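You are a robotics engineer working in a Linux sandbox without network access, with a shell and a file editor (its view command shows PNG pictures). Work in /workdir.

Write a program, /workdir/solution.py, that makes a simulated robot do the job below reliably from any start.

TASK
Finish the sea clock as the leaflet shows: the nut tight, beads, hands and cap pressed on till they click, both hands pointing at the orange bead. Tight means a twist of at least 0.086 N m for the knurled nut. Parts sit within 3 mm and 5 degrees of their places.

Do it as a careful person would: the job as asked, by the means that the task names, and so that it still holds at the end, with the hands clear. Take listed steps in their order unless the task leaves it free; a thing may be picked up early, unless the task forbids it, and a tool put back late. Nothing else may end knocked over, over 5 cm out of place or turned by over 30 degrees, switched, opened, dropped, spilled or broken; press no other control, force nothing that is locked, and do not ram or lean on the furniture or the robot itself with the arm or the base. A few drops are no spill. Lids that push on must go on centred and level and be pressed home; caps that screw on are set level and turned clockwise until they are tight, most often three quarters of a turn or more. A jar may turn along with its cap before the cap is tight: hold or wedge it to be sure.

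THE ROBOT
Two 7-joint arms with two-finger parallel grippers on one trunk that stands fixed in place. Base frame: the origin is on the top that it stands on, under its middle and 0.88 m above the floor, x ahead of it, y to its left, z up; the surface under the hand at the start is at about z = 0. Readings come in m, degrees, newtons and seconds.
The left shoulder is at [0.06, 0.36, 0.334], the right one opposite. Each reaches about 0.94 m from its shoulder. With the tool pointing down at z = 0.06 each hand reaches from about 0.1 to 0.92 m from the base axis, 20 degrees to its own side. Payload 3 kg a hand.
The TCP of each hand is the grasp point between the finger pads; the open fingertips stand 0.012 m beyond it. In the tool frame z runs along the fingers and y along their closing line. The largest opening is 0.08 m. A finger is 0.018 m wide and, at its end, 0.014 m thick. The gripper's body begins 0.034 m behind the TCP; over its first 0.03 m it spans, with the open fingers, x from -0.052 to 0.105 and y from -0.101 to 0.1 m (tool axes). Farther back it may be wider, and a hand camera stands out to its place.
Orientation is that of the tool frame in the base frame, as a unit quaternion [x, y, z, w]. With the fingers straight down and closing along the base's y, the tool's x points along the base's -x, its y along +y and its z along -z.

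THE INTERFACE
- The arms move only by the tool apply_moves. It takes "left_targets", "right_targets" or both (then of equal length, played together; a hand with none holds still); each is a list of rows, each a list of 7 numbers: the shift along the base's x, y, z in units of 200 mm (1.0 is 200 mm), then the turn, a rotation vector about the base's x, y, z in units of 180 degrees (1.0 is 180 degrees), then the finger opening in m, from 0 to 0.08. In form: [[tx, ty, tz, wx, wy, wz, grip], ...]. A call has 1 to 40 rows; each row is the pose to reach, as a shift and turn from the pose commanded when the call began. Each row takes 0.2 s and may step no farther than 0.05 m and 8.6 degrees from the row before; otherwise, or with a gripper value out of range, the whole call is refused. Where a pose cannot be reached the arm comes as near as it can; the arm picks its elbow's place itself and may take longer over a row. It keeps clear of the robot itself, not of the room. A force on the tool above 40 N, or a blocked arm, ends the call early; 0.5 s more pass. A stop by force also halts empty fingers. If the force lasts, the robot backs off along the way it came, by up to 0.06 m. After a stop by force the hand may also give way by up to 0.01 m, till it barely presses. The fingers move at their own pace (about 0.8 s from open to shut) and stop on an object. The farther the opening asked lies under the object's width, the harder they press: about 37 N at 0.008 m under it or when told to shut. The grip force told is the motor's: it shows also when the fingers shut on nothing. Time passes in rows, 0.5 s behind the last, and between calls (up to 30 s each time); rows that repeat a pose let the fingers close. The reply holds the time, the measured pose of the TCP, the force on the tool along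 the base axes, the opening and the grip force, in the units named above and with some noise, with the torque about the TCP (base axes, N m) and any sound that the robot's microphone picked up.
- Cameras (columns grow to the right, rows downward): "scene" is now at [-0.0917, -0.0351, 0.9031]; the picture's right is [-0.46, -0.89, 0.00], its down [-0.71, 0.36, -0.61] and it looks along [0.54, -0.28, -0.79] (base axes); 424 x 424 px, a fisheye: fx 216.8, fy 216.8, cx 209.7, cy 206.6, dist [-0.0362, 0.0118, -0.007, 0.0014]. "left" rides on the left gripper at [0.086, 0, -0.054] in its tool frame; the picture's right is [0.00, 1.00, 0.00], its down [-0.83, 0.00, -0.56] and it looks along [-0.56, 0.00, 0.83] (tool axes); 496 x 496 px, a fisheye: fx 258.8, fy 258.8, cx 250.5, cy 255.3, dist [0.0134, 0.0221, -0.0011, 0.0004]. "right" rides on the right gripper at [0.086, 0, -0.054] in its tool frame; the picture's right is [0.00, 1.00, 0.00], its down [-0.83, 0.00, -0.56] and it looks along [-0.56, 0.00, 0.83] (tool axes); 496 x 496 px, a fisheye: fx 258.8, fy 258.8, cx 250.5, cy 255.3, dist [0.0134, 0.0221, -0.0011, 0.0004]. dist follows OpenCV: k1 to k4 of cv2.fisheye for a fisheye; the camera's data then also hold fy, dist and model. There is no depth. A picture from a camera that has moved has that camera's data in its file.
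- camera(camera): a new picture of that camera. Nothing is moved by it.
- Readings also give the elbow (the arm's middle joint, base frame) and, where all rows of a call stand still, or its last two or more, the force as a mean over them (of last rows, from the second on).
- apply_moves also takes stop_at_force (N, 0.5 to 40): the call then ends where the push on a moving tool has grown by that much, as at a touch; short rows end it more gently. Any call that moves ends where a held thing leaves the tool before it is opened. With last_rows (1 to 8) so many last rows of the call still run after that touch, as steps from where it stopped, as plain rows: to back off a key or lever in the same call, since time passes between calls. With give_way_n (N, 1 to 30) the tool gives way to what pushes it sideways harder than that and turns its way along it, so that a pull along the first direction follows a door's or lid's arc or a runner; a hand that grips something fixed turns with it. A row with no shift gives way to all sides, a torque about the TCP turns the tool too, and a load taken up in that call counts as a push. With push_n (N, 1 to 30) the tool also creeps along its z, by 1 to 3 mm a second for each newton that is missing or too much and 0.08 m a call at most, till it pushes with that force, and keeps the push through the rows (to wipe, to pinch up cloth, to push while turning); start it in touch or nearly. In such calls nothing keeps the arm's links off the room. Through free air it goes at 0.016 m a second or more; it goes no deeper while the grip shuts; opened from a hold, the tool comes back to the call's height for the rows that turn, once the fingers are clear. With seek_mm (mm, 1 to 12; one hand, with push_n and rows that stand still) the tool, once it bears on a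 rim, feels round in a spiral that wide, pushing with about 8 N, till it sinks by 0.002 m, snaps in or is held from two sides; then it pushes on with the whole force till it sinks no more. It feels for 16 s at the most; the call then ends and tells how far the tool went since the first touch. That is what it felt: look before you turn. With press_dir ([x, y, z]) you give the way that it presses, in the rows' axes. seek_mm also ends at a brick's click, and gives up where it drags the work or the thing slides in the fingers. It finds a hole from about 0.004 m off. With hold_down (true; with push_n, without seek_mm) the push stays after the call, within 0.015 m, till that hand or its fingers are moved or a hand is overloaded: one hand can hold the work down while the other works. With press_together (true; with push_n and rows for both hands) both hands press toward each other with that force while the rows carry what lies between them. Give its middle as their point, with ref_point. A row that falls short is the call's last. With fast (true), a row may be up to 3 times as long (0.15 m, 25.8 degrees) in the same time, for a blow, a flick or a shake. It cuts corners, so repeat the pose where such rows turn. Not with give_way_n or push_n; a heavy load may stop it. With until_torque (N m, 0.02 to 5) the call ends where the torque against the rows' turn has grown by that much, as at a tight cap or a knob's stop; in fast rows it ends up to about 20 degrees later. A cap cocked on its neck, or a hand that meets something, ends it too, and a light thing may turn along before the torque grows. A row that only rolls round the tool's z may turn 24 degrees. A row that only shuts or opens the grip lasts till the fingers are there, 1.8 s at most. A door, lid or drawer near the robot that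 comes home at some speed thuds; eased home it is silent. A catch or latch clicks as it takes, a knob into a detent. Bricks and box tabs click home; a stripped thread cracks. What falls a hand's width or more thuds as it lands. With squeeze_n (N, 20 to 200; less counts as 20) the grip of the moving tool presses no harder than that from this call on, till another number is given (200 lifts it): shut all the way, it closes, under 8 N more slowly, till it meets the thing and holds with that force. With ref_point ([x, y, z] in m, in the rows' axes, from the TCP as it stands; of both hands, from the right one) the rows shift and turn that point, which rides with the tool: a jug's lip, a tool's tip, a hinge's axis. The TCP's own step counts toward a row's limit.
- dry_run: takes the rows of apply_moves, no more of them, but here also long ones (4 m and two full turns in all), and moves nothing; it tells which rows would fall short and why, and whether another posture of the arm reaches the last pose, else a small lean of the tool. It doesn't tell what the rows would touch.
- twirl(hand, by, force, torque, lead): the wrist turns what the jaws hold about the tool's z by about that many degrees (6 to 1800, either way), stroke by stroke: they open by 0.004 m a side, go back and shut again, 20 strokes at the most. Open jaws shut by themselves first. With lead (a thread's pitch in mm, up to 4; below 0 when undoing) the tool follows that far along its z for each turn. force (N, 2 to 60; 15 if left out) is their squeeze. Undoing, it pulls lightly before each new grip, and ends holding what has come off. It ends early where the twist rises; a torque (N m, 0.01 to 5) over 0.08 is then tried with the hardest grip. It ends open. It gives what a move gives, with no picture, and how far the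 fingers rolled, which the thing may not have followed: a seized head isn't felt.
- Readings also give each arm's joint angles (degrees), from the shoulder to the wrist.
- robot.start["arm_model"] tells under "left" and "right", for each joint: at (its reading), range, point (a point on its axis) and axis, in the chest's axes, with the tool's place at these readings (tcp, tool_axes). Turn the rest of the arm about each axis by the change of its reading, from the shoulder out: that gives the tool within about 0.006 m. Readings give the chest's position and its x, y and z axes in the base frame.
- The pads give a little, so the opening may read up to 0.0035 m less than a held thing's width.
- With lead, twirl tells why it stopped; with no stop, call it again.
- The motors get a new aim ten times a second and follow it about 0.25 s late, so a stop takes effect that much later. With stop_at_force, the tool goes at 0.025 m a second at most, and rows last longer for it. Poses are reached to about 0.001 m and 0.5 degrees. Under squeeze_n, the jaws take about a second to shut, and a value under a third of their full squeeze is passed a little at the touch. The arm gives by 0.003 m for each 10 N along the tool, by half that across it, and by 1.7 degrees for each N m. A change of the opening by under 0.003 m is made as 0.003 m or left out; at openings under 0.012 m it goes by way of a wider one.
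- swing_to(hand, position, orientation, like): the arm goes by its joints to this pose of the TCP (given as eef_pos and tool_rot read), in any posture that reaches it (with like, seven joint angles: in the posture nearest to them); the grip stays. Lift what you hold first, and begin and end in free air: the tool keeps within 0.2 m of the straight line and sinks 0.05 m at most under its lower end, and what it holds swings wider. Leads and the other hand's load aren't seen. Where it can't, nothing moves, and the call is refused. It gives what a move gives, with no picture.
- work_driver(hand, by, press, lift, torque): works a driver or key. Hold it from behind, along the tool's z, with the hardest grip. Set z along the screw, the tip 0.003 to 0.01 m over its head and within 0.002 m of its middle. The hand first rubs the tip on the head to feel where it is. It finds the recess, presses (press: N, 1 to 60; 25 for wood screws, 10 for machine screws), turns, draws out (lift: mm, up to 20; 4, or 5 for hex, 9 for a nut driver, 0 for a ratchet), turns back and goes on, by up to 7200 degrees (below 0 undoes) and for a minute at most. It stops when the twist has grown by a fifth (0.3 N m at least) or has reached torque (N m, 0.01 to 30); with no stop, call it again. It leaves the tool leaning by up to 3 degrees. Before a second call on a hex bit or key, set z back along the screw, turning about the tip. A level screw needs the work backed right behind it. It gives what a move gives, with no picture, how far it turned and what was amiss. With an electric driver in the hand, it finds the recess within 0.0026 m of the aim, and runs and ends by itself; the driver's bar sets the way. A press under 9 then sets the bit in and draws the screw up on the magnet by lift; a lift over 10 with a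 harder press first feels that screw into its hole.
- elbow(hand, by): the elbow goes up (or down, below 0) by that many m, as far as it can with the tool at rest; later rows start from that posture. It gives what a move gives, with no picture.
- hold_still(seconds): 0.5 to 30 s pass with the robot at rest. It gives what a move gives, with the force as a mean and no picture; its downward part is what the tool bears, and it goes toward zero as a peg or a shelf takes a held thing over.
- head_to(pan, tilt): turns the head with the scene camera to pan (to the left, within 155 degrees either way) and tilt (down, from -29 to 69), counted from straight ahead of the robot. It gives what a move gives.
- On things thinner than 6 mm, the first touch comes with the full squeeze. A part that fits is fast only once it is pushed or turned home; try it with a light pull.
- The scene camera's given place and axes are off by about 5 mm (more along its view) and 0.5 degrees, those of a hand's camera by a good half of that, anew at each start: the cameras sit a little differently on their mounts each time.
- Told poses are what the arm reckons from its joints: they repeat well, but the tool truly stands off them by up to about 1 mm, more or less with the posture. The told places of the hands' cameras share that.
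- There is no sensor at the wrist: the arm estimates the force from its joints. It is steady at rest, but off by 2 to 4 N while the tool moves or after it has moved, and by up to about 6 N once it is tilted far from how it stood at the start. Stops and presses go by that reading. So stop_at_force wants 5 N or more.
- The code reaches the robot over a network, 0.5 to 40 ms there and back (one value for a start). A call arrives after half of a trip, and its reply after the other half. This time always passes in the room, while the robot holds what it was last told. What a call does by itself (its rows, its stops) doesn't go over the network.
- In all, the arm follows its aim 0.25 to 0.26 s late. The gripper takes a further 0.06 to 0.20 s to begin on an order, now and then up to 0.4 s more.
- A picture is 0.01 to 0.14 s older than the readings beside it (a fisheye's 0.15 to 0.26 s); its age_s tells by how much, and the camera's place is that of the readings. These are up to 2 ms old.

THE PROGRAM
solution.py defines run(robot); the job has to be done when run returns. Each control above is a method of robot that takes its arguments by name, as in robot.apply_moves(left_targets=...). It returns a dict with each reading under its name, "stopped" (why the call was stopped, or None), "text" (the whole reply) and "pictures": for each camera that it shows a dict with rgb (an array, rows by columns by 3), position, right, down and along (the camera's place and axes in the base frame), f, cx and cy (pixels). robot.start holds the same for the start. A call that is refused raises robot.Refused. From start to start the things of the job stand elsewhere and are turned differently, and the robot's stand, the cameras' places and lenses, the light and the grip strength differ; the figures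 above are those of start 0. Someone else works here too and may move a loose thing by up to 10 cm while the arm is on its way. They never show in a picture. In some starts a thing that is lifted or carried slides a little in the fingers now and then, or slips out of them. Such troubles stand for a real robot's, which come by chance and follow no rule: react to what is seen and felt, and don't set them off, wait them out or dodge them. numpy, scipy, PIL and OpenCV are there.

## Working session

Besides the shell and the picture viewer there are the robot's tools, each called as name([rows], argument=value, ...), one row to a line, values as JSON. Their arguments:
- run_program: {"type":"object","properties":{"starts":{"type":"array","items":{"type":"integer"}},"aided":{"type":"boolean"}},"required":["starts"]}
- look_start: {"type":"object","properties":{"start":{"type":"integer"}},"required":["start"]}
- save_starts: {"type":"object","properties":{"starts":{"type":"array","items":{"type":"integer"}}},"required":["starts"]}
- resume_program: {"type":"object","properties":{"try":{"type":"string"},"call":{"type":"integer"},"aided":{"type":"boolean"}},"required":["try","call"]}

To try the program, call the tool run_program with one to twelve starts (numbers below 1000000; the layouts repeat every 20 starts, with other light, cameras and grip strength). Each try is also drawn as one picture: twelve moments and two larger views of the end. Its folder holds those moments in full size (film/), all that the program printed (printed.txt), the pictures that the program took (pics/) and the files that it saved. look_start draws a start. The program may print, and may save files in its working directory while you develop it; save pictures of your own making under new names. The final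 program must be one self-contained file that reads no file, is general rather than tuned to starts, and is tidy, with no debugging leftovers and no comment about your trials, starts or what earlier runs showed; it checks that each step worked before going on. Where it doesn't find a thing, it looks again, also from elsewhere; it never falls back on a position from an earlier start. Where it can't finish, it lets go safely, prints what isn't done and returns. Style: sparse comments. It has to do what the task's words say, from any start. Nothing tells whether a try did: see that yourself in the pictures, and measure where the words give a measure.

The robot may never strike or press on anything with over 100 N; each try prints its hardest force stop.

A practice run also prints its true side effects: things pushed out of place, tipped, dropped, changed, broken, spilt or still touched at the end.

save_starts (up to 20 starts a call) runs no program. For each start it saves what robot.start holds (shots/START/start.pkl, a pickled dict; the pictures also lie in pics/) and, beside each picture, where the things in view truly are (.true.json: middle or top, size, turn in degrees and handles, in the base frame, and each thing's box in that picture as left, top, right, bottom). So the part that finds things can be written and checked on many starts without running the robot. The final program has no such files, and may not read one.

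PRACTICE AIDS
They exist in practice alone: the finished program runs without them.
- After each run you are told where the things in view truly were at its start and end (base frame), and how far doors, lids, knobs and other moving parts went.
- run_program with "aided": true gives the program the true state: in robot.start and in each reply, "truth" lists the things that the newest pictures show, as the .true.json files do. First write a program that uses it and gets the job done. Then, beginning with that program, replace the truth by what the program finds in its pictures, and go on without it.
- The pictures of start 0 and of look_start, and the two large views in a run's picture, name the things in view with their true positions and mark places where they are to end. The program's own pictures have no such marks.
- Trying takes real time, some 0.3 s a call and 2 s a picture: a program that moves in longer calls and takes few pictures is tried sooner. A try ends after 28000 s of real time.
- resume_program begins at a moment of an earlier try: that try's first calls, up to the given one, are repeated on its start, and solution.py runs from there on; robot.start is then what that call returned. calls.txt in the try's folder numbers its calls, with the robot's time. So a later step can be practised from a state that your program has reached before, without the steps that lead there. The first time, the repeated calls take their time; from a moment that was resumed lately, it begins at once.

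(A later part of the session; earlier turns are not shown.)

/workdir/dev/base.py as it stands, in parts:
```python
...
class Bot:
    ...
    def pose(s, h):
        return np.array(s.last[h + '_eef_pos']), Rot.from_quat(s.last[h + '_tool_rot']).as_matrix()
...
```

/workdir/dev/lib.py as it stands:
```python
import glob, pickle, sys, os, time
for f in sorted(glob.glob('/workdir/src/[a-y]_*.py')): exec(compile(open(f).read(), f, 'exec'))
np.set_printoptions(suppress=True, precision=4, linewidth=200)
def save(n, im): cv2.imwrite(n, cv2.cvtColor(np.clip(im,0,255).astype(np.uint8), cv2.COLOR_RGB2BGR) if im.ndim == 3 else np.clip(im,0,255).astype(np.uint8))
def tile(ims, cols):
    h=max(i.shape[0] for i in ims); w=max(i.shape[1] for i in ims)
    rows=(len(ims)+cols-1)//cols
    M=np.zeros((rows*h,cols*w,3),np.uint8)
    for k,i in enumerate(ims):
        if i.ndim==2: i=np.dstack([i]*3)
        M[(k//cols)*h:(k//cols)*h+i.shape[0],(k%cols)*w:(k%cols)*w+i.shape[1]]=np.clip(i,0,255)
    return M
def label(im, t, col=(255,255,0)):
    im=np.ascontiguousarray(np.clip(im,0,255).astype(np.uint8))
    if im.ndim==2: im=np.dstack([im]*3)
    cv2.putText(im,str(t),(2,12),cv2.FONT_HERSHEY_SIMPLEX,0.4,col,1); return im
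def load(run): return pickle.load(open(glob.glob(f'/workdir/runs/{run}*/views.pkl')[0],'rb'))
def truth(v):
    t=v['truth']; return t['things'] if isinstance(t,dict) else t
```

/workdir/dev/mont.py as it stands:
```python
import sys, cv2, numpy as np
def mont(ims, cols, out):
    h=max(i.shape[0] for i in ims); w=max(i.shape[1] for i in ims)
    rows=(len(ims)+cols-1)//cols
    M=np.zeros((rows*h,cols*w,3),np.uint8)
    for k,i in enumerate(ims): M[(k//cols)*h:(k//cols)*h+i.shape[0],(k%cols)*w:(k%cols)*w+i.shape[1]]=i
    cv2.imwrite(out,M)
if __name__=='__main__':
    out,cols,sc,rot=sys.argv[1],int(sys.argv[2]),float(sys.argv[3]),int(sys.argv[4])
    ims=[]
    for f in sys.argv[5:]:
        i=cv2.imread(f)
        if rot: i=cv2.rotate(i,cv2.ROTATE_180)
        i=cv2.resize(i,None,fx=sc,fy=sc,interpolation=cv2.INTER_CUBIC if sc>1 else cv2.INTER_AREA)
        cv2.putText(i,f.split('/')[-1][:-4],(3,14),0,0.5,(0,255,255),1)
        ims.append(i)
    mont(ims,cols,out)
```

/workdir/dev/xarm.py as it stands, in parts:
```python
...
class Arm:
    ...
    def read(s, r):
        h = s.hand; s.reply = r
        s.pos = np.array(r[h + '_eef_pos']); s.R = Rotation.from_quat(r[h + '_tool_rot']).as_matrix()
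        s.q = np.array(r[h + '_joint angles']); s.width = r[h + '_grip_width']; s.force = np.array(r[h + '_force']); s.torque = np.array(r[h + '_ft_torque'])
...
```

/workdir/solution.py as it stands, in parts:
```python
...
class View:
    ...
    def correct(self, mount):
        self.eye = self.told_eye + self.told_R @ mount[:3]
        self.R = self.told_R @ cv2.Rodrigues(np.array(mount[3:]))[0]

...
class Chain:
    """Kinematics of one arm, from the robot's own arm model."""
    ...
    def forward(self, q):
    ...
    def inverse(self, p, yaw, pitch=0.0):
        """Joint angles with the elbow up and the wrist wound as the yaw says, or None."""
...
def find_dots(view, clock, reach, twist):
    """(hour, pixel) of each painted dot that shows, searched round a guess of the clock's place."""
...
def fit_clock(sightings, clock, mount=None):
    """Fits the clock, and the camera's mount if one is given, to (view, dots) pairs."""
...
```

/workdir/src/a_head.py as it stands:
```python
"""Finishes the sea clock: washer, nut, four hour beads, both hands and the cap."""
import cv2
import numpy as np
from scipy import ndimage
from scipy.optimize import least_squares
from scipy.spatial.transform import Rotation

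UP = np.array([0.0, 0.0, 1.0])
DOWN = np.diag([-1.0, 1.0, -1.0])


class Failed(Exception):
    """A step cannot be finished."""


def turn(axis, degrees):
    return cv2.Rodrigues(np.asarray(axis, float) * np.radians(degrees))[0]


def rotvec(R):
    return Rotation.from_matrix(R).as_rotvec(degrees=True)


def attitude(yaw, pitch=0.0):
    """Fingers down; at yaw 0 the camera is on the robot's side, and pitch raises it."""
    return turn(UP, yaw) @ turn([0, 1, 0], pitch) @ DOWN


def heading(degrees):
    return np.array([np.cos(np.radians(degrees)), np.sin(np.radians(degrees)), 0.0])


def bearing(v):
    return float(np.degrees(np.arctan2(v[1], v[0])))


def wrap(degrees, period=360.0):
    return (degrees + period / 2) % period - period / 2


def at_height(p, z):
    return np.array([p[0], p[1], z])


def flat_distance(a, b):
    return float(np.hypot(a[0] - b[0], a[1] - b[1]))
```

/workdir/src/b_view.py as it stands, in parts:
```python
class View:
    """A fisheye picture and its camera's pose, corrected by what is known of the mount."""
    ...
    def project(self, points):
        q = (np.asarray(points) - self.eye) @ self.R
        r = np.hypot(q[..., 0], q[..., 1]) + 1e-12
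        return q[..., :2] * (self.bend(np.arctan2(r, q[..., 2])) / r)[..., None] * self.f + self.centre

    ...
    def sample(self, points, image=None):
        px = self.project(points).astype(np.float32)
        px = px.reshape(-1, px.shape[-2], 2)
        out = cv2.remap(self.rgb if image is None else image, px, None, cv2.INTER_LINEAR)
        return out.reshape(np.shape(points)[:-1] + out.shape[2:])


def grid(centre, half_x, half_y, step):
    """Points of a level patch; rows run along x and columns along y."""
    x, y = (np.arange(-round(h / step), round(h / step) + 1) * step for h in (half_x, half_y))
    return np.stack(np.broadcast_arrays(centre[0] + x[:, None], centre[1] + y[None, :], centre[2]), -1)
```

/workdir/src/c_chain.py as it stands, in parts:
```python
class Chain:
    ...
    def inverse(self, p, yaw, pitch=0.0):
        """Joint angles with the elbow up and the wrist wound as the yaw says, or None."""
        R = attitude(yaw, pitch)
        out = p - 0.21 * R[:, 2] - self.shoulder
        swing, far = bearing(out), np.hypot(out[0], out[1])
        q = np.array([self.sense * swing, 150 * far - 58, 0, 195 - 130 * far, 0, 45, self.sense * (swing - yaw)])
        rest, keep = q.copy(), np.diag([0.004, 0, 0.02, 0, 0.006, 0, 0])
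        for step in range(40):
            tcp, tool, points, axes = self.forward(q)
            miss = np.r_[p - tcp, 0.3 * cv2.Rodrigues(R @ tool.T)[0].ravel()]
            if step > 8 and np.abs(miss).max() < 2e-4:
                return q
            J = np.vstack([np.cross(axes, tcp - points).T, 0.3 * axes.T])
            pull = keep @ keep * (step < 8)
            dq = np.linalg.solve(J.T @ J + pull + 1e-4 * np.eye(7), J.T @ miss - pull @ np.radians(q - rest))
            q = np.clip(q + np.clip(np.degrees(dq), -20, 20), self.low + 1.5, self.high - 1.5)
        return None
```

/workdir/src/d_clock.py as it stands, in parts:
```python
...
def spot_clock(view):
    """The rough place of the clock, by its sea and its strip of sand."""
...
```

View /tmp/m.png

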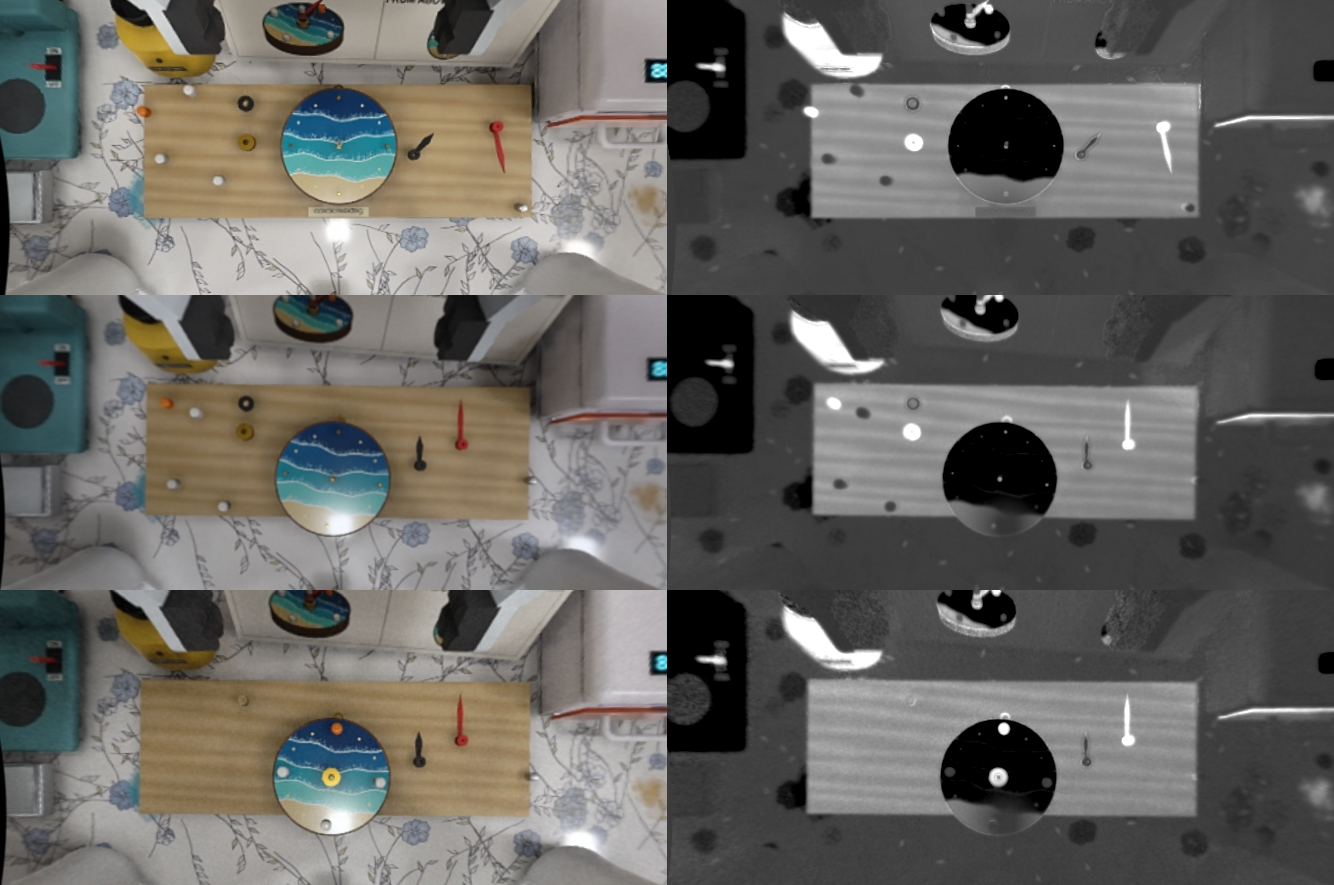

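```bash
cd /workdir && python3 - <<'E'
import re
s=open('src/a_head.py').read()
s=s.replace('import cv2\n','from collections import namedtuple\n\nimport cv2\n',1)
s=s.replace('''DOWN = np.diag([-1.0, 1.0, -1.0])
''','''DOWN = np.diag([-1.0, 1.0, -1.0])
Pose = namedtuple('Pose', 'p yaw pitch', defaults=(0.0, 0.0))
''')
open('src/a_head.py','w').write(s)
s=open('src/c_chain.py').read()
s=s.replace('''        """Joint angles with the elbow up and the wrist wound as the yaw says, or None."""''','''        """Joint angles with the elbow up, or None."""''')
s=s.replace('''        q = np.array([self.sense * swing, 150 * far - 58, 0, 195 - 130 * far, 0, 45, self.sense * (swing - yaw)])
''','''        middle = (self.low[6] + self.high[6]) / 2
        roll = middle + wrap(self.sense * (swing - yaw) - middle)
        q = np.array([self.sense * swing, 150 * far - 58, 0, 195 - 130 * far, 0, 45, roll])
''')
open('src/c_chain.py','w').write(s)
E
cat > src/e_room.py <<'E'


BOARD_Z, BOARD_HALF = 0.009, np.array([0.1, 0.29])

# Room left to the things round the board, in its axes: x from, x to, y from, y to, height, rise along x.
SURROUNDINGS = np.array([
    [0.105, 1.0, -0.30, 0.19, 0.01, 1.45],
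    [0.108, 1.0, 0.165, 0.305, 0.073, 0.0],
    [0.135, 1.0, 0.195, 0.275, 0.1, 0.0],
    [-0.03, 1.0, 0.375, 1.0, 0.07, 0.0],
    [0.02, 1.0, 0.41, 1.0, 0.4, 0.0],
    [-0.13, 0.0, 0.41, 1.0, 0.03, 0.0],
    [0.035, 1.0, -1.0, -0.295, 0.105, 0.0],
    [-0.005, 1.0, -1.0, -0.35, 0.05, 0.0],
    [0.21, 1.0, -1.0, 1.0, 1.0, 0.0],
])


def warmth(rgb):
    return (rgb[..., 0] - rgb[..., 2]) / (rgb[..., 0] + rgb[..., 2] + 20)


class Board:
    def __init__(self, centre, yaw):
        self.centre, self.yaw, self.axes = at_height(centre, 0), yaw, turn(UP, yaw)

    def local(self, points):
        return (points - self.centre) @ self.axes

    def at(self, x, y, z=BOARD_Z):
        return self.centre + self.axes @ [x, y, z]

    def inset(self, points):
        """How far inside the board's edge the points lie."""
        return (BOARD_HALF - np.abs(self.local(points)[..., :2])).min(-1)


def find_board(view, clock):
    """Fits the board's outline to the edge between wood and cloth."""
    warm = cv2.GaussianBlur(warmth(view.rgb), (0, 0), 0.8)
    along = np.linspace(-0.96, 0.96, 60)
    rim = np.concatenate([np.c_[np.full(60, s), along, np.zeros(60)] for s in (-1, 1)]
                         + [np.c_[along[::2], np.full(30, s), np.zeros(30)] for s in (-1, 1)])
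    outward = np.trunc(rim)
    rim = rim * np.r_[BOARD_HALF, 0] + BOARD_Z * UP

    def contrast(x, gap):
        board = Board(x, x[2])
        inner, outer = (view.sample(board.centre + (rim + s * gap * outward) @ board.axes.T, warm) for s in (-1, 1))
        return np.clip(inner - outer, 0, 0.25).mean()

    guesses = [np.array([clock.centre[0] + dx, clock.centre[1] + dy, 0.0])
               for dx in np.arange(-0.1, 0.13, 0.012) for dy in np.arange(-0.12, 0.12, 0.012)]
    x = max(guesses, key=lambda x: contrast(x, 0.014))
    for gap in (0.014, 0.008, 0.004, 0.002, 0.0015):
        steps = np.stack(np.mgrid[-2:3, -2:3, -2:3], -1).reshape(-1, 3) * [gap / 3, gap / 3, gap * 100]
        x = max(x + steps, key=lambda x: contrast(x, gap))
    return Board(x, x[2]) if contrast(x, 0.005) > 0.06 else None


def block(x, y, z, step):
    """Points that fill a box."""
    spans = [np.linspace(a, b, int(np.ceil(abs(b - a) / step)) + 1) for a, b in (x, y, z)]
    return np.stack(np.meshgrid(*spans), -1).reshape(-1, 3)


BODY = np.concatenate([
    block((-0.024, 0.024), (-0.103, 0.103), (-0.036, -0.036), 0.012),
    block((-0.032, 0.032), (-0.103, 0.103), (-0.1, -0.06), 0.035),
    block((-0.052, -0.02), (-0.017, 0.017), (-0.07, -0.034), 0.018),
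    block((0.03, 0.105), (-0.016, 0.016), (-0.07, -0.034), 0.018),
    [r * heading(a) + [0, 0, z] for a in range(0, 360, 30) for r, z in ((0.05, -0.11), (0.088, -0.15), (0.088, -0.25))],
])


def fingers(opening):
    pad = block((-0.009, 0.009), (0, 0.014), (0.012, -0.012), 0.005)
    knuckle = block((-0.011, 0.011), (0.014, 0.034), (-0.016, -0.03), 0.011)
    one = np.concatenate([pad, knuckle]) + [0, opening / 2, 0]
    return np.concatenate([one, one * [1, -1, 1]])


class Room:
    """What a hand has to keep clear of; posts are upright cylinders (x, y, radius, top)."""

    def __init__(self, board, posts):
        self.board, self.posts = board, np.array(posts)
        slab = [[-BOARD_HALF[0], BOARD_HALF[0], -BOARD_HALF[1], BOARD_HALF[1], BOARD_Z, 0], [-9, 9, -9, 9, 0, 0]]
        self.boxes = np.concatenate([SURROUNDINGS, slab])

    def gap(self, points):
        x, y, z = self.board.local(points).T[:, :, None]
        x0, x1, y0, y1, top, rise = self.boxes.T
        aside = np.maximum(np.maximum(x0 - x, x - x1), np.maximum(y0 - y, y - y1))
        boxes = np.maximum(aside, (z - top - rise * (x - x0)) / np.hypot(1, rise))
        aside = np.linalg.norm(points[:, None, :2] - self.posts[:, :2], axis=-1) - self.posts[:, 2]
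        return min(boxes.min(), np.maximum(aside, z - self.posts[:, 3]).min())

    def gaps(self, p, R, opening):
        """The least distances of the fingers and of the rest of the hand from anything."""
        return self.gap(p + fingers(opening) @ R.T), self.gap(p + BODY @ R.T)
E
cat > /tmp/a.py <<'E'
exec(open('/workdir/dev/lib.py').read())
for run in ('015','019'):
  for p in load(run):
    if p['tag']=='survey':
        v=View(p,np.zeros(6))
        t=time.time(); c=spot_clock(v); t1=time.time(); b=find_board(v,c); print(c.centre,c.noon,b.centre,b.yaw,t1-t,time.time()-t1,[(t['centre'],t['yaw'],t['size']) for t in truth(p) if 'board' in t['name']])
r=Room(b,[[0,0,0.04,1]]*15)
t=time.time()
for k in range(100): g=r.gaps(np.array([0.3,0,0.1]),attitude(0),0.03)
print(g,(time.time()-t)/100,len(BODY),len(fingers(0.03)))
E
python3 /tmp/a.py
```

```text
[ 0.291  -0.0084  0.0353] 0 [ 0.2845 -0.0064  0.    ] 0.0 0.044058799743652344 0.07788872718811035 [([0.285, -0.01, 0.011], -90.0, [0.58, 0.2, 0.021])]
[0.237  0.0002 0.0353] 350 [ 0.2768 -0.0073  0.    ] -0.6000000000000001 0.04432415962219238 0.07945775985717773 [([0.278, -0.004, 0.011], -90.0, [0.58, 0.2, 0.021])]
[0.234  0.0036 0.0353] 350 [ 0.274  -0.0011  0.    ] -0.4 0.04031801223754883 0.0833427906036377 [([0.279, -0.003, 0.011], -91.0, [0.58, 0.2, 0.021])]
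(np.float64(0.07900000000000001), np.float64(0.06300000000000001)) 0.0004836010932922363 302 294
```

```bash
cd /workdir && python3 - <<'E'
s=open('src/a_head.py').read()
s=s.replace('from collections import namedtuple\n','import time\nfrom collections import namedtuple\n',1)
s=s.replace('''    """A step cannot be finished."""
''','''    """A step cannot be finished."""


class Setback(Exception):
    """An attempt went wrong and may be repeated."""
''')
open('src/a_head.py','w').write(s)
E
cat > src/m_arm.py <<'E'


TRAVEL_Z = 0.115


class Arm:
    """One arm with its gripper and camera."""

    def __init__(self, robot, hand):
        self.robot, self.hand, self.chain = robot, hand, Chain(robot.start, hand)
        self.mount, self.calibrated, self.holding, self.heard = np.zeros(6), False, False, ''
        self.read(robot.start)
        self.aim, self.aim_R, self.grip = self.pos, self.R, min(self.width, 0.08)
        self.rest = Pose(at_height(self.chain.shoulder + [0.24, 0, 0], 0.62))

    def read(self, reply):
        self.pos, self.q, self.force, self.torque = (
            np.array(reply[f'{self.hand}_{key}']) for key in ('eef_pos', 'joint angles', 'force', 'ft_torque'))
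        self.R = Rotation.from_quat(reply[f'{self.hand}_tool_rot']).as_matrix()
        self.width = reply[f'{self.hand}_grip_width']
        self.heard += ''.join(line for line in reply['text'].splitlines() if line.startswith('heard'))

    def arrive(self, reply, p, R):
        self.read(reply)
        self.aim, self.aim_R = (self.pos, self.R) if reply['stopped'] else (p, R)
        if self.holding and self.width < 0.008:
            self.holding = False
            raise Setback('it slipped out of the fingers')
        return reply['stopped']

    def swing(self, p, R, q):
        try:
            reply = self.robot.swing_to(hand=self.hand, position=p.tolist(), like=q.tolist(),
                                        orientation=Rotation.from_matrix(R).as_quat().tolist())
        except self.robot.Refused:
            return False
        return not self.arrive(reply, p, R)

    def rows(self, p, roll=0.0, step=0.02, rate=20.0):
        n = int(max(1, np.ceil(np.linalg.norm(p - self.aim) / step), np.ceil(abs(roll) / rate)))
        whole = np.r_[(p - self.aim) / 0.2, 0, 0, roll / 180]
        return [(whole * k / n).tolist() + [self.grip] for k in range(1, n + 1)]

    def move(self, p, roll=0.0, step=0.02, rate=20.0, hold=0, **options):
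        """Goes straight to p, rolling about the upright; tells why it stopped, if it did."""
        rows = self.rows(p, roll, step, rate)
        reply = self.robot.apply_moves(**{f'{self.hand}_targets': rows + rows[-1:] * hold}, **options)
        return self.arrive(reply, p, turn(UP, roll) @ self.aim_R)

    def lift(self, z, **options):
        return self.move(at_height(self.aim, z), **options)

    def reaches(self, p):
        reply = self.robot.dry_run(**{f'{self.hand}_targets': self.rows(p)})
        return 'every row is in reach' in reply['text']

    def open(self, width):
        self.grip, self.holding = width, False
        self.move(self.aim)

    def shut(self, squeeze):
        self.grip = 0.0
        self.move(self.aim, squeeze_n=squeeze)
        self.holding = self.width > 0.008
        return self.holding

    def look(self):
        time.sleep(0.3)
        return View(self.robot.camera(camera=self.hand)['pictures'][self.hand], self.mount)

    def route(self, pose, room):
        """Joint angles that lead to the pose with the hand clear of the room, or None."""
        def clear(a, b):
            steps = np.linspace(a, b, 2 + int(np.abs(b - a).max() / 6))[1:]
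            return all(min(room.gaps(*self.chain.forward(q)[:2], self.width)) > 0.012 for q in steps)

        def above(p, z):
            out = at_height(room.board.at(0, np.clip(room.board.local(p)[1], -0.2, 0.2)), z) - self.chain.shoulder
            return self.chain.shoulder + out * np.r_[[max(1, 0.34 / np.hypot(*out[:2]))] * 2, 1]

        goal = self.chain.inverse(*pose)
        if goal is None or clear(self.q, goal):
            return goal if goal is None else [goal]
        for z in (0.15, 0.22, 0.33, 0.46):
            first = self.chain.inverse(above(self.pos, z), bearing(self.R[:, 1]) - 90)
            last = self.chain.inverse(above(pose.p, z), pose.yaw)
            for stops in ([first], [last], [first, last]):
                if all(q is not None for q in stops) and all(map(clear, [self.q] + stops, stops + [goal])):
                    return stops + [goal]
        return None

    def travel(self, pose, room):
        """Rises clear of the work and swings to the pose; tells whether it got there."""
        if self.aim[2] < TRAVEL_Z - 0.001:
            self.lift(TRAVEL_Z, step=0.012)
        stops = self.route(pose, room)
        for goal in stops or []:
            far = np.linalg.norm(self.chain.forward(goal)[0] - self.pos)
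            for q in np.linspace(self.q, goal, 2 + int(far / 0.25))[1:]:
                p, R = self.chain.forward(q)[:2]
                if np.allclose(q, stops[-1]):
                    p, R = pose.p, attitude(pose.yaw, pose.pitch)
                if not self.swing(p, R, q):
                    return False
        return stops is not None
E
cat > dev/spy.py <<'E'


import pickle
LOG, TAG = [], ['']
class Spy:
    """Logs every call; development only."""
    def __init__(s, robot):
        s.robot, s.start, s.Refused, s.n, s.state = robot, robot.start, robot.Refused, 0, robot.start
        s.truth = robot.start.get('truth')
    def __getattr__(s, name):
        def call(**kw):
            hand = kw.get('hand') or kw.get('camera') or ('left' if 'left_targets' in kw else 'right')
            try: r = getattr(s.robot, name)(**kw)
            except s.Refused as e:
                s.n += 1; print('   #%d' % s.n, name, hand[0], 'REFUSED', e, np.round(kw.get('position', []), 3)); raise
            s.n += 1
            if r.get('truth'): s.truth = r['truth']
            if name == 'camera':
                v = dict(r['pictures'][hand]); v.update(hand=hand, tag=TAG[0], truth=r.get('truth'), n=s.n)
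                v['state'] = {k: x for k, x in s.state.items() if k not in ('pictures', 'truth', 'arm_model')}
                LOG.append(v); print('   #%d' % s.n, 'camera', hand[0], len(LOG) - 1, TAG[0])
            elif name == 'dry_run':
                if 'every row' not in r['text']: print('   #%d' % s.n, 'dry', r['text'][:200].replace('\n', ' | '))
            else:
                s.state = r
                keep = [l[:110] for l in r['text'].split('\n') if not l.startswith(('left_', 'right_', 'chest', 'head', 'left j', 'right j', 't:', 'stops so far'))]
                R = Rotation.from_quat(r[hand + '_tool_rot']).as_matrix()
                opts = {k: v for k, v in kw.items() if k not in ('hand', 'position', 'orientation', 'like', 'left_targets', 'right_targets')}
                print('   #%d' % s.n, name[:5], hand[0], 't%.0f' % r['t'], np.round(np.array(r[hand + '_eef_pos']) * 1000, 1).tolist(), 'yaw %.1f pitch %.1f' % (bearing(R[:, 1]) - 90, np.degrees(np.arcsin(R[2, 0]))),
                      'F', r[hand + '_force'], 'Tz', r[hand + '_ft_torque'][2], 'w %.1f' % (1000 * r[hand + '_grip_width']), opts or '', keep or '')
            return r
        return call
def things(r, name=None):
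    t = r['things'] if isinstance(r, dict) else r
    return [x for x in t if name is None or x['name'] == name]
def dump(): pickle.dump(LOG, open('views.pkl', 'wb'))
E
cat > dev/ex16.py <<'E'
NAMES = ('washer', 'knurled nut', 'orange hour bead', 'white hour bead', 'short hand', 'long hand', 'spindle cap')
def calib(A, clock, room):
    pics = []
    s = A.chain.sense; c = at_height(clock.centre, 0)
    az = bearing(c - A.chain.shoulder)
    for yaw, pitch, z, off in ((-60, 0, .115, 0), (-15, 30, .13, 0.02), (20, 0, .115, 0), (60, 30, .13, 0.02), (100, 0, .115, 0), (180, 0, .115, 0)):
        yaw = az + s * yaw
        TAG[0] = 'calib'
        if A.travel(Pose(c + [0, 0, z] + off * heading(yaw), yaw, pitch), room): pics.append(A.look())
        else: print('calib pose skipped', yaw, pitch)
    for reach, twist in ((0.012, 12), (0.006, 4), (0.002, 1.5)):
        sight = [(v, find_dots(v, clock, reach, twist)) for v in pics]
        sight = [x for x in sight if len(x[1]) >= 2]
        clock, A.mount, e = fit_clock(sight, clock, A.mount)
    print('MOUNT', A.hand, np.round(clock.centre * 1000, 2), round(clock.noon, 2), np.round(A.mount[:3] * 1000, 2), np.round(np.degrees(A.mount[3:]), 2), len(e), np.round(np.median(e), 2))
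    META[A.hand] = A.mount; META['clock_' + A.hand] = (clock.centre, clock.noon)
    return clock
META = {}
def run(robot):
    robot = Spy(robot)
    L, R = Arm(robot, 'left'), Arm(robot, 'right')
    try:
        for A in (L, R):
            A.move(A.aim + [-0.03, 0, 0.06]); A.move(np.array([0.3, A.aim[1], A.aim[2] + 0.04]), step=0.03)
        q = L.chain.inverse(*L.rest); L.swing(L.rest.p, attitude(0), q)
        p = np.array([0.3, 0, 0.3]); R.swing(p, attitude(0, 25), R.chain.inverse(p, 0, 25))
        TAG[0] = 'survey'; v = R.look(); clock = spot_clock(v); board = find_board(v, clock)
        room = Room(board, [[0.06, 0.36, 0.1, 0.4], [0.06, -0.36, 0.1, 0.4], [0, 0, 0.05, 1], [*clock.centre[:2], 0.083, 0.047], [*clock.centre[:2], 0.008, 0.08]])
        clock = calib(R, clock, room)
        v.correct(R.mount); board = room.board = find_board(v, clock); META['board'] = (board.centre, board.yaw)
        print('board', board.centre, board.yaw, things(robot.truth, 'clock making board'))
        known = {}
        def note():
            for t in things(robot.truth):
                if t['name'] in NAMES: known[(t['name'], tuple(t['centre']))] = t
        def row(A, ys):
            for y in ys:
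                TAG[0] = 'row'
                if A.travel(Pose(board.at(0.03, y, 0.135), 0, 15), room): A.look(); note()
                else: print('row skipped', y)
        def closeups(A, parts):
            for t in parts:
                c = np.array(t['centre']); az = bearing(c - A.chain.shoulder)
                odd = t['tilt'] != 0 or t['foot_top_z'][0] < 0.008
                if 'hand' in t['name']: c = c - heading(t['yaw'] + 90) * (t['size'][1] / 2 - 0.008)
                done = 0
                for dy in (0, 70, -70, 140, -30, 30, 100):
                    yaw = az + dy * A.chain.sense
                    TAG[0] = t['name'] + ' top'
                    if not A.travel(Pose(at_height(c + 0.086 * heading(yaw), TRAVEL_Z), yaw), room): continue
                    A.look(); done += 1
                    if done == (3 if odd else 1): break
                if odd:
                    for dy in (0, 70, -70, 140):
                        yaw = az + dy * A.chain.sense; low = at_height(c, 0.062)
                        if min(room.gaps(low, attitude(yaw), 0.08)) < 0.008 or A.chain.inverse(low, yaw) is None: continue
                        if not A.travel(Pose(at_height(c, TRAVEL_Z), yaw), room): continue
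                        TAG[0] = t['name'] + ' above'; A.look()
                        if A.reaches(low): A.move(low); TAG[0] = t['name'] + ' near'; A.look()
                        break
        def chosen(side):
            ts = sorted([t for t in known.values() if board.local(np.array(t['centre']))[1] * side > 0], key=lambda t: t['centre'][1])
            return [t for k, t in enumerate(ts) if t['tilt'] != 0 or t['foot_top_z'][0] < 0.008 or board.inset(np.array(t['centre'])) < 0.014 or (k + int(clock.noon)) % 3 == 0]
        row(R, (-0.16, -0.06, 0.06, 0.16, 0.25))
        if board.centre[1] < 0.15: closeups(R, chosen(1))
        print('rest', R.travel(R.rest, room))
        p = Pose(np.array([0.3, 0.2, 0.45]))
        print('up', L.travel(p, room))
        if board.centre[1] < 0.15: calib(L, clock, room)
        row(L, (-0.06, -0.16, -0.25) if board.centre[1] < 0.15 else (0.06, 0.16, 0.25))
        closeups(L, chosen(-1) if board.centre[1] < 0.15 else chosen(1))
    finally:
        LOG.append(dict(tag='meta', **META)); dump()
E
cat src/[a-y]_*.py dev/spy.py dev/ex16.py > solution.py
```

```text
(no output)
```

run_program(starts=[8], aided=true)

```text
start 8: the program ran to its end; ended at 80 s after 61 calls; force stops 0; side effects: none; picture: runs/021_start8/film.png
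truly, at the start (base frame, m): clock face middle [0.282, -0.018, 0.041], turned 76.0 degrees; washer middle [0.353, 0.125, 0.019], turned -90.0 degrees; knurled nut middle [0.297, 0.125, 0.014], turned -90.0 degrees; short hand middle [0.2, -0.156, 0.014], turned -102.0 degrees; long hand middle [0.269, -0.185, 0.014], turned 5.0 degrees; spindle cap middle [0.211, -0.279, 0.015], turned -61.0 degrees; orange hour bead middle [0.353, 0.245, 0.015], turned -90.0 degrees; white hour bead middle [0.345, 0.21, 0.015], turned 155.0 degrees; white hour bead middle [0.25, 0.315, 0.007], turned -7.0 degrees; white hour bead middle [0.211, 0.192, 0.015], turned 47.0 degrees; resin stirrer head middle [0.396, 0.45, 0.299], slid to 0.0 (shut 0.0, open 0.11); sea clock leaflet middle [0.497, -0.07, 0.133], turned -90.0 degrees; resin stirrer paddle middle [0.348, 0.45, 0.184], turned to 0.0 degrees (shut 0.0, open 360.0); paint shaker rubber cup middle [0.453, 0.23, 0.082], slid to -0.0 (shut 0.0, open 0.004); paint shaker plug middle [0.673, 0.15, 0.24], turned -90.0 degrees; resin stirrer plug middle [0.673, 0.35, 0.24], turned -90.0 degrees
truly, at the end (base frame, m): clock face middle [0.282, -0.018, 0.041], turned 76.0 degrees; washer middle [0.353, 0.125, 0.019], turned -90.0 degrees; knurled nut middle [0.297, 0.125, 0.014], turned -90.0 degrees; short hand middle [0.2, -0.156, 0.014], turned -102.0 degrees; long hand middle [0.269, -0.185, 0.014], turned 5.0 degrees; spindle cap middle [0.211, -0.279, 0.015], turned -61.0 degrees; orange hour bead middle [0.353, 0.245, 0.015], turned -90.0 degrees; white hour bead middle [0.345, 0.21, 0.015], turned 155.0 degrees; white hour bead middle [0.25, 0.315, 0.007], turned -7.0 degrees; white hour bead middle [0.211, 0.192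, 0.015], turned 47.0 degrees; ultraviolet lamp tray middle [0.375, -0.42, 0.019], slid to 0.0 (shut 0.0, open 0.13); ultraviolet lamp middle [0.418, -0.42, 0.048], turned -90.0 degrees; ultraviolet lamp start button middle [0.368, -0.485, 0.1], slid to -0.0 (shut 0.0, open 0.003); ink bottle middle [0.565, -0.397, 0.578], turned -108.0 degrees; ink bottle middle [0.568, -0.35, 0.578], turned -110.0 degrees; ink bottle middle [0.569, -0.304, 0.578], turned -58.0 degrees
truly, parts that move: resin stirrer head slides from 0 (shut) to 110 (open) mm: 0 at the start, 0 to 0 on the way, 0 at the end; resin stirrer paddle turns from 0 (shut) to 360 (open) degrees: 0 at the start, 0 to 0 on the way, 0 at the end; paint shaker rubber cup slides from 0 (shut) to 4 (open) mm: -0 at the start, -0 to -0 on the way, -0 at the end; ultraviolet lamp tray slides from 0 (shut) to 130 (open) mm: 0 at the start, 0 to 0 on the way, 0 at the end; ultraviolet lamp start button slides from 0 (shut) to 3 (open) mm: -0 at the start, -0 to -0 on the way, -0 at the end; resin stirrer power switch turns from 0 (shut) to 40 (open) degrees: -0 at the start, -0 to -0 on the way, -0 at the end
  #28 swing r t36 [317.3, 238.2, 134.6] yaw 0.0 pitch 15.1 F [-0.5, -1.8, -1.1] Tz 0.1 w 79.9  
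   #29 camera r 11 row
   #30 swing r t39 [298.7, 192.1, 115.2] yaw -231.1 pitch 0.1 F [0.9, -1.3, -0.7] Tz 0.06 w 79.9  
   #31 camera r 12 washer top
   #32 swing r t41 [285.9, 272.6, 114.8] yaw -226.5 pitch 0.1 F [0.1, -0.7, 0.3] Tz 0.03 w 79.9  
   #33 camera r 13 white hour bead top
   #34 swing r t44 [286.5, 188.2, 329.9] yaw -226.7 pitch -0.1 F [-0.3, -0.8, -0.3] Tz -0.13 w 79.9  
   #35 swing r t46 [356.5, -0.2, 355.6] yaw 66.5 pitch 0.1 F [0.0, -1.2, 1.6] Tz 0.04 w 79.9  
   #36 swing r t47 [343.3, -172.4, 329.4] yaw -0.0 pitch 0.2 F [-0.7, -0.9, 1.6] Tz 0.1 w 79.9  
   #37 swing r t49 [368.3, -266.5, 482.1] yaw 0.2 pitch -0.0 F [0.7, -2.0, -0.9] Tz -0.02 w 79.9  
   #38 swing r t50 [299.9, -359.9, 619.6] yaw -0.1 pitch -0.2 F [-0.2, -1.3, -0.4] Tz 0.11 w 79.9  
rest True
   #39 swing l t52 [300.1, 200.2, 449.6] yaw 0.0 pitch 0.0 F [1.0, 1.1, 0.6] Tz 0.04 w 79.9  
up True
   #40 swing l t53 [342.5, 61.7, 299.0] yaw -0.1 pitch 0.1 F [-0.3, 1.2, 0.9] Tz 0.08 w 79.9  
   #41 swing l t55 [282.0, -17.9, 115.4] yaw 0.5 pitch -0.0 F [0.0, 0.8, 0.3] Tz 0.01 w 79.9  
   #42 camera l 14 calib
   #43 swing l t57 [296.6, -32.6, 129.7] yaw -44.6 pitch 30.0 F [-1.7, 0.5, -0.3] Tz 0.19 w 79.9  
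   #44 camera l 15 calib
   #45 swing l t59 [281.5, -18.0, 115.3] yaw -79.9 pitch -0.3 F [0.4, 0.2, -0.3] Tz 0.1 w 79.9  
   #46 camera l 16 calib
   #47 swing l t61 [272.5, -35.7, 129.5] yaw -119.7 pitch 29.8 F [-2.0, -0.2, 0.4] Tz 0.0 w 79.9  
   #48 camera l 17 calib
   #49 swing l t64 [282.2, -18.3, 115.1] yaw -159.7 pitch 0.0 F [-0.4, 0.1, -0.3] Tz 0.03 w 79.9  
   #50 camera l 18 calib
   #51 swing l t66 [282.0, -18.4, 114.6] yaw -239.6 pitch 0.0 F [-0.3, 0.5, -0.9] Tz 0.11 w 79.9  
   #52 camera l 19 calib
MOUNT left [282.38 -18.27  34.86] 166.2 [1.21 2.16 0.98] [-0.11 -0.16 -0.07] 47 0.17
   #53 swing l t73 [313.8, -72.7, 134.9] yaw 0.1 pitch 14.8 F [-0.2, 1.5, -0.9] Tz 0.1 w 79.9  
   #54 camera l 20 row
   #55 swing l t75 [313.1, -172.9, 135.0] yaw -0.0 pitch 14.9 F [0.7, 1.3, -1.3] Tz 0.16 w 79.9  
   #56 camera l 21 row
   #57 swing l t76 [311.7, -262.4, 135.0] yaw -0.0 pitch 14.9 F [0.4, 0.7, -0.5] Tz 0.01 w 79.9  
   #58 camera l 22 row
   #59 swing l t78 [282.0, -212.0, 150.5] yaw -0.2 pitch -0.2 F [-0.3, -0.9, 0.2] Tz 0.04 w 79.9  
   #60 swing l t80 [296.7, -289.1, 114.7] yaw -6.7 pitch 0.0 F [0.3, 0.8, 0.4] Tz -0.06 w 79.9  
   #61 camera l 23 spindle cap top
```

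```bash
cd /workdir; head -36 runs/021_start8/printed.txt | cut -c1-200; python3 dev/mont.py /tmp/m.png 4 0.8 1 $(ls runs/021_start8/pics/*.png | sed -n '4p;11,17p;24,27p')
```

```text
   #1 apply l t1 [337.3, 316.8, 423.5] yaw -0.1 pitch 0.0 F [-0.3, -0.2, -1.7] Tz 0.03 w 79.9  
   #2 apply l t2 [300.0, 317.0, 464.0] yaw -0.1 pitch -0.1 F [-0.1, 1.2, -1.2] Tz 0.1 w 79.9  
   #3 apply r t4 [446.2, -88.4, 358.6] yaw 0.2 pitch 0.1 F [0.2, -1.3, 1.3] Tz 0.09 w 79.9  
   #4 apply r t5 [299.6, -88.5, 398.6] yaw 0.2 pitch -0.0 F [1.1, -1.0, 0.9] Tz 0.03 w 79.9  
   #5 swing l t7 [300.5, 359.9, 620.4] yaw -0.1 pitch 0.0 F [-0.8, 0.7, -1.0] Tz 0.03 w 79.9  
   #6 swing r t8 [299.5, 0.4, 299.7] yaw 0.0 pitch 25.0 F [0.2, -0.9, 0.6] Tz 0.22 w 79.9  
   #7 camera r 0 survey
   #8 swing r t11 [278.9, -17.5, 115.3] yaw -2.6 pitch -0.0 F [1.1, -1.6, 0.9] Tz 0.12 w 79.9  
   #9 camera r 1 calib
   #10 swing r t13 [293.7, -4.0, 129.8] yaw 42.4 pitch 30.1 F [-0.9, -2.2, 0.1] Tz -0.01 w 79.9  
   #11 camera r 2 calib
   #12 swing r t15 [279.5, -17.5, 114.8] yaw 77.4 pitch -0.3 F [0.9, -0.9, 0.9] Tz 0.07 w 79.9  
   #13 camera r 3 calib
   #14 swing r t17 [270.5, 0.6, 130.0] yaw -242.4 pitch 30.0 F [-1.0, -0.2, 0.7] Tz 0.08 w 79.9  
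   #15 camera r 4 calib
   #16 swing r t20 [279.6, -17.2, 114.8] yaw -202.5 pitch 0.0 F [-0.8, -1.2, 0.8] Tz 0.11 w 79.9  
   #17 camera r 5 calib
   #18 swing r t23 [279.3, -17.3, 114.9] yaw -122.6 pitch 0.1 F [-0.1, -1.3, -0.2] Tz 0.1 w 79.9  
   #19 camera r 6 calib
MOUNT right [281.97 -18.18  35.25] 165.79 [0.13 1.44 7.  ] [-0.11 -0.31  0.73] 47 0.21
board [ 0.2846351  -0.01201081  0.        ] -0.6000000000000001 [{'name': 'clock making board', 'centre': [0.285, -0.01, 0.011], 'size': [0.58, 0.2, 0.021], 'yaw': -90.0, 'tilt': 0, 'foot_top_z': [0.0
   #20 swing r t29 [313.0, -172.6, 135.0] yaw -0.2 pitch 15.1 F [-0.6, -1.3, -0.5] Tz 0.03 w 79.9  
   #21 camera r 7 row
   #22 swing r t31 [314.3, -71.8, 134.9] yaw -0.1 pitch 15.1 F [0.7, -2.2, 0.4] Tz 0.02 w 79.9  
   #23 camera r 8 row
   #24 swing r t32 [314.9, 47.8, 134.9] yaw -0.1 pitch 15.1 F [0.3, -1.2, -0.1] Tz -0.04 w 79.9  
   #25 camera r 9 row
   #26 swing r t34 [316.2, 147.9, 135.3] yaw -0.1 pitch 15.1 F [1.1, -1.8, -0.5] Tz 0.03 w 79.9  
   #27 camera r 10 row
   #28 swing r t36 [317.3, 238.2, 134.6] yaw 0.0 pitch 15.1 F [-0.5, -1.8, -1.1] Tz 0.1 w 79.9  
   #29 camera r 11 row
   #30 swing r t39 [298.7, 192.1, 115.2] yaw -231.1 pitch 0.1 F [0.9, -1.3, -0.7] Tz 0.06 w 79.9  
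   #31 camera r 12 washer top
   #32 swing r t41 [285.9, 272.6, 114.8] yaw -226.5 pitch 0.1 F [0.1, -0.7, 0.3] Tz 0.03 w 79.9  
   #33 camera r 13 white hour bead top
   #34 swing r t44 [286.5, 188.2, 329.9] yaw -226.7 pitch -0.1 F [-0.3, -0.8, -0.3] Tz -0.13 w 79.9  
```

View /tmp/m.png

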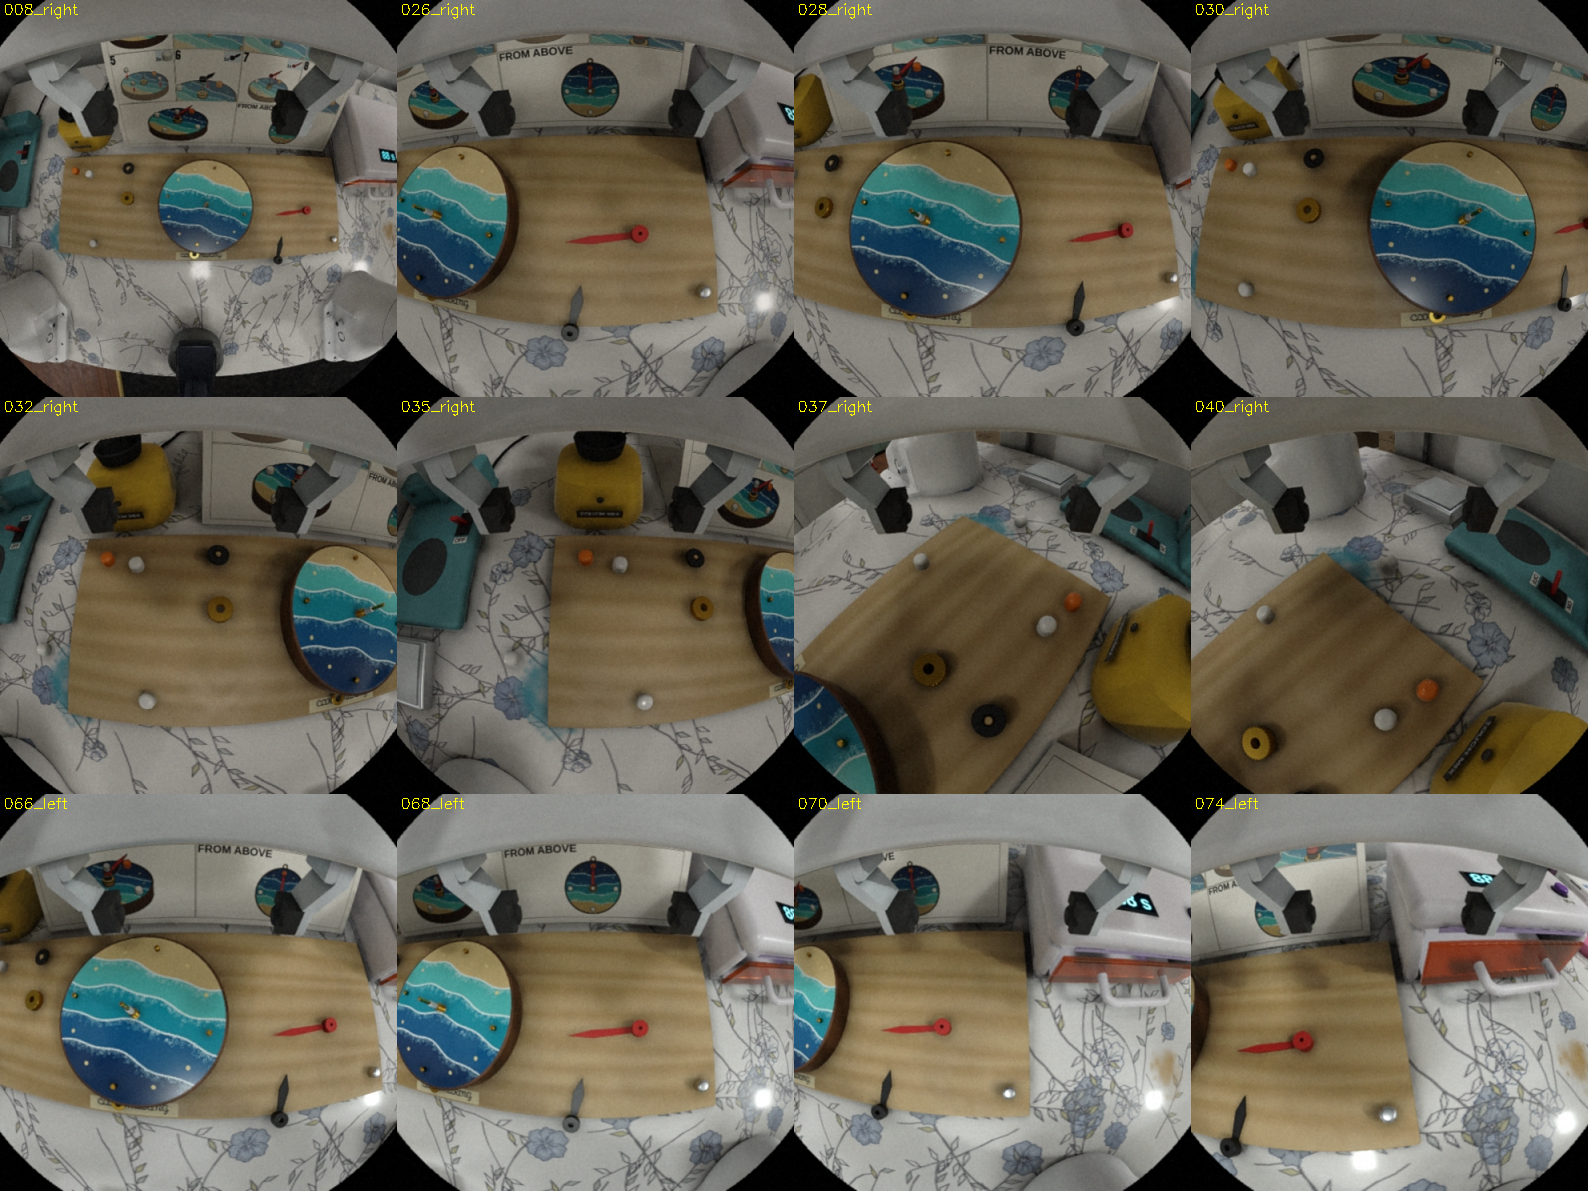

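```bash
cd /workdir && cat >> dev/lib.py <<'E'
def views(run):
    L=load(run); meta=L[-1]; out=[]
    for p in L[:-1]:
        v=View(p,meta.get(p['hand'],np.zeros(6))); v.tag=p['tag']; v.pic=p; v.hand=p['hand']; out.append(v)
    return out,meta
def start_truth(s):
    import json
    seen={}
    for cam in ('scene','left','right'):
        for t in json.load(open(f'/workdir/shots/{s%20}/pics/000_{cam}.true.json'))['things']:
            if any(k in t['name'] for k in ('washer','nut',' hand','cap','bead')) and 'centre' in t: seen[(t['name'],tuple(t['centre']))]=t
    return list(seen.values())
def crop(v,p,n=70,zoom=3.5):
    c=v.project(np.array(p,float))
    if not (0<c[0]<496 and 0<c[1]<496): return None
    return cv2.resize(cv2.getRectSubPix(v.rgb,(n,n),tuple(map(float,c)))[::-1,::-1],None,fx=zoom,fy=zoom,interpolation=cv2.INTER_CUBIC)
E
cat > /tmp/a.py <<'E'
exec(open('/workdir/dev/lib.py').read())
vs,meta=views('021')
ims=[]
p=[0.25,0.315,0.007]
for k,v in enumerate(vs):
    if np.linalg.norm(v.eye-p)>0.5: continue
    c=crop(v,p)
    if c is not None:
        ims.append(label(c*1.4,f'{k} {v.tag} {np.linalg.norm(v.eye-p):.2f}'))
        ims.append(cv2.resize(v.sample(grid([p[0],p[1],0],0.03,0.03,0.0005))[::-1,::-1]*1.4,(245,245)))
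save('/tmp/m.png',tile(ims,6))
E
python3 /tmp/a.py
```

```text
(no output)
```

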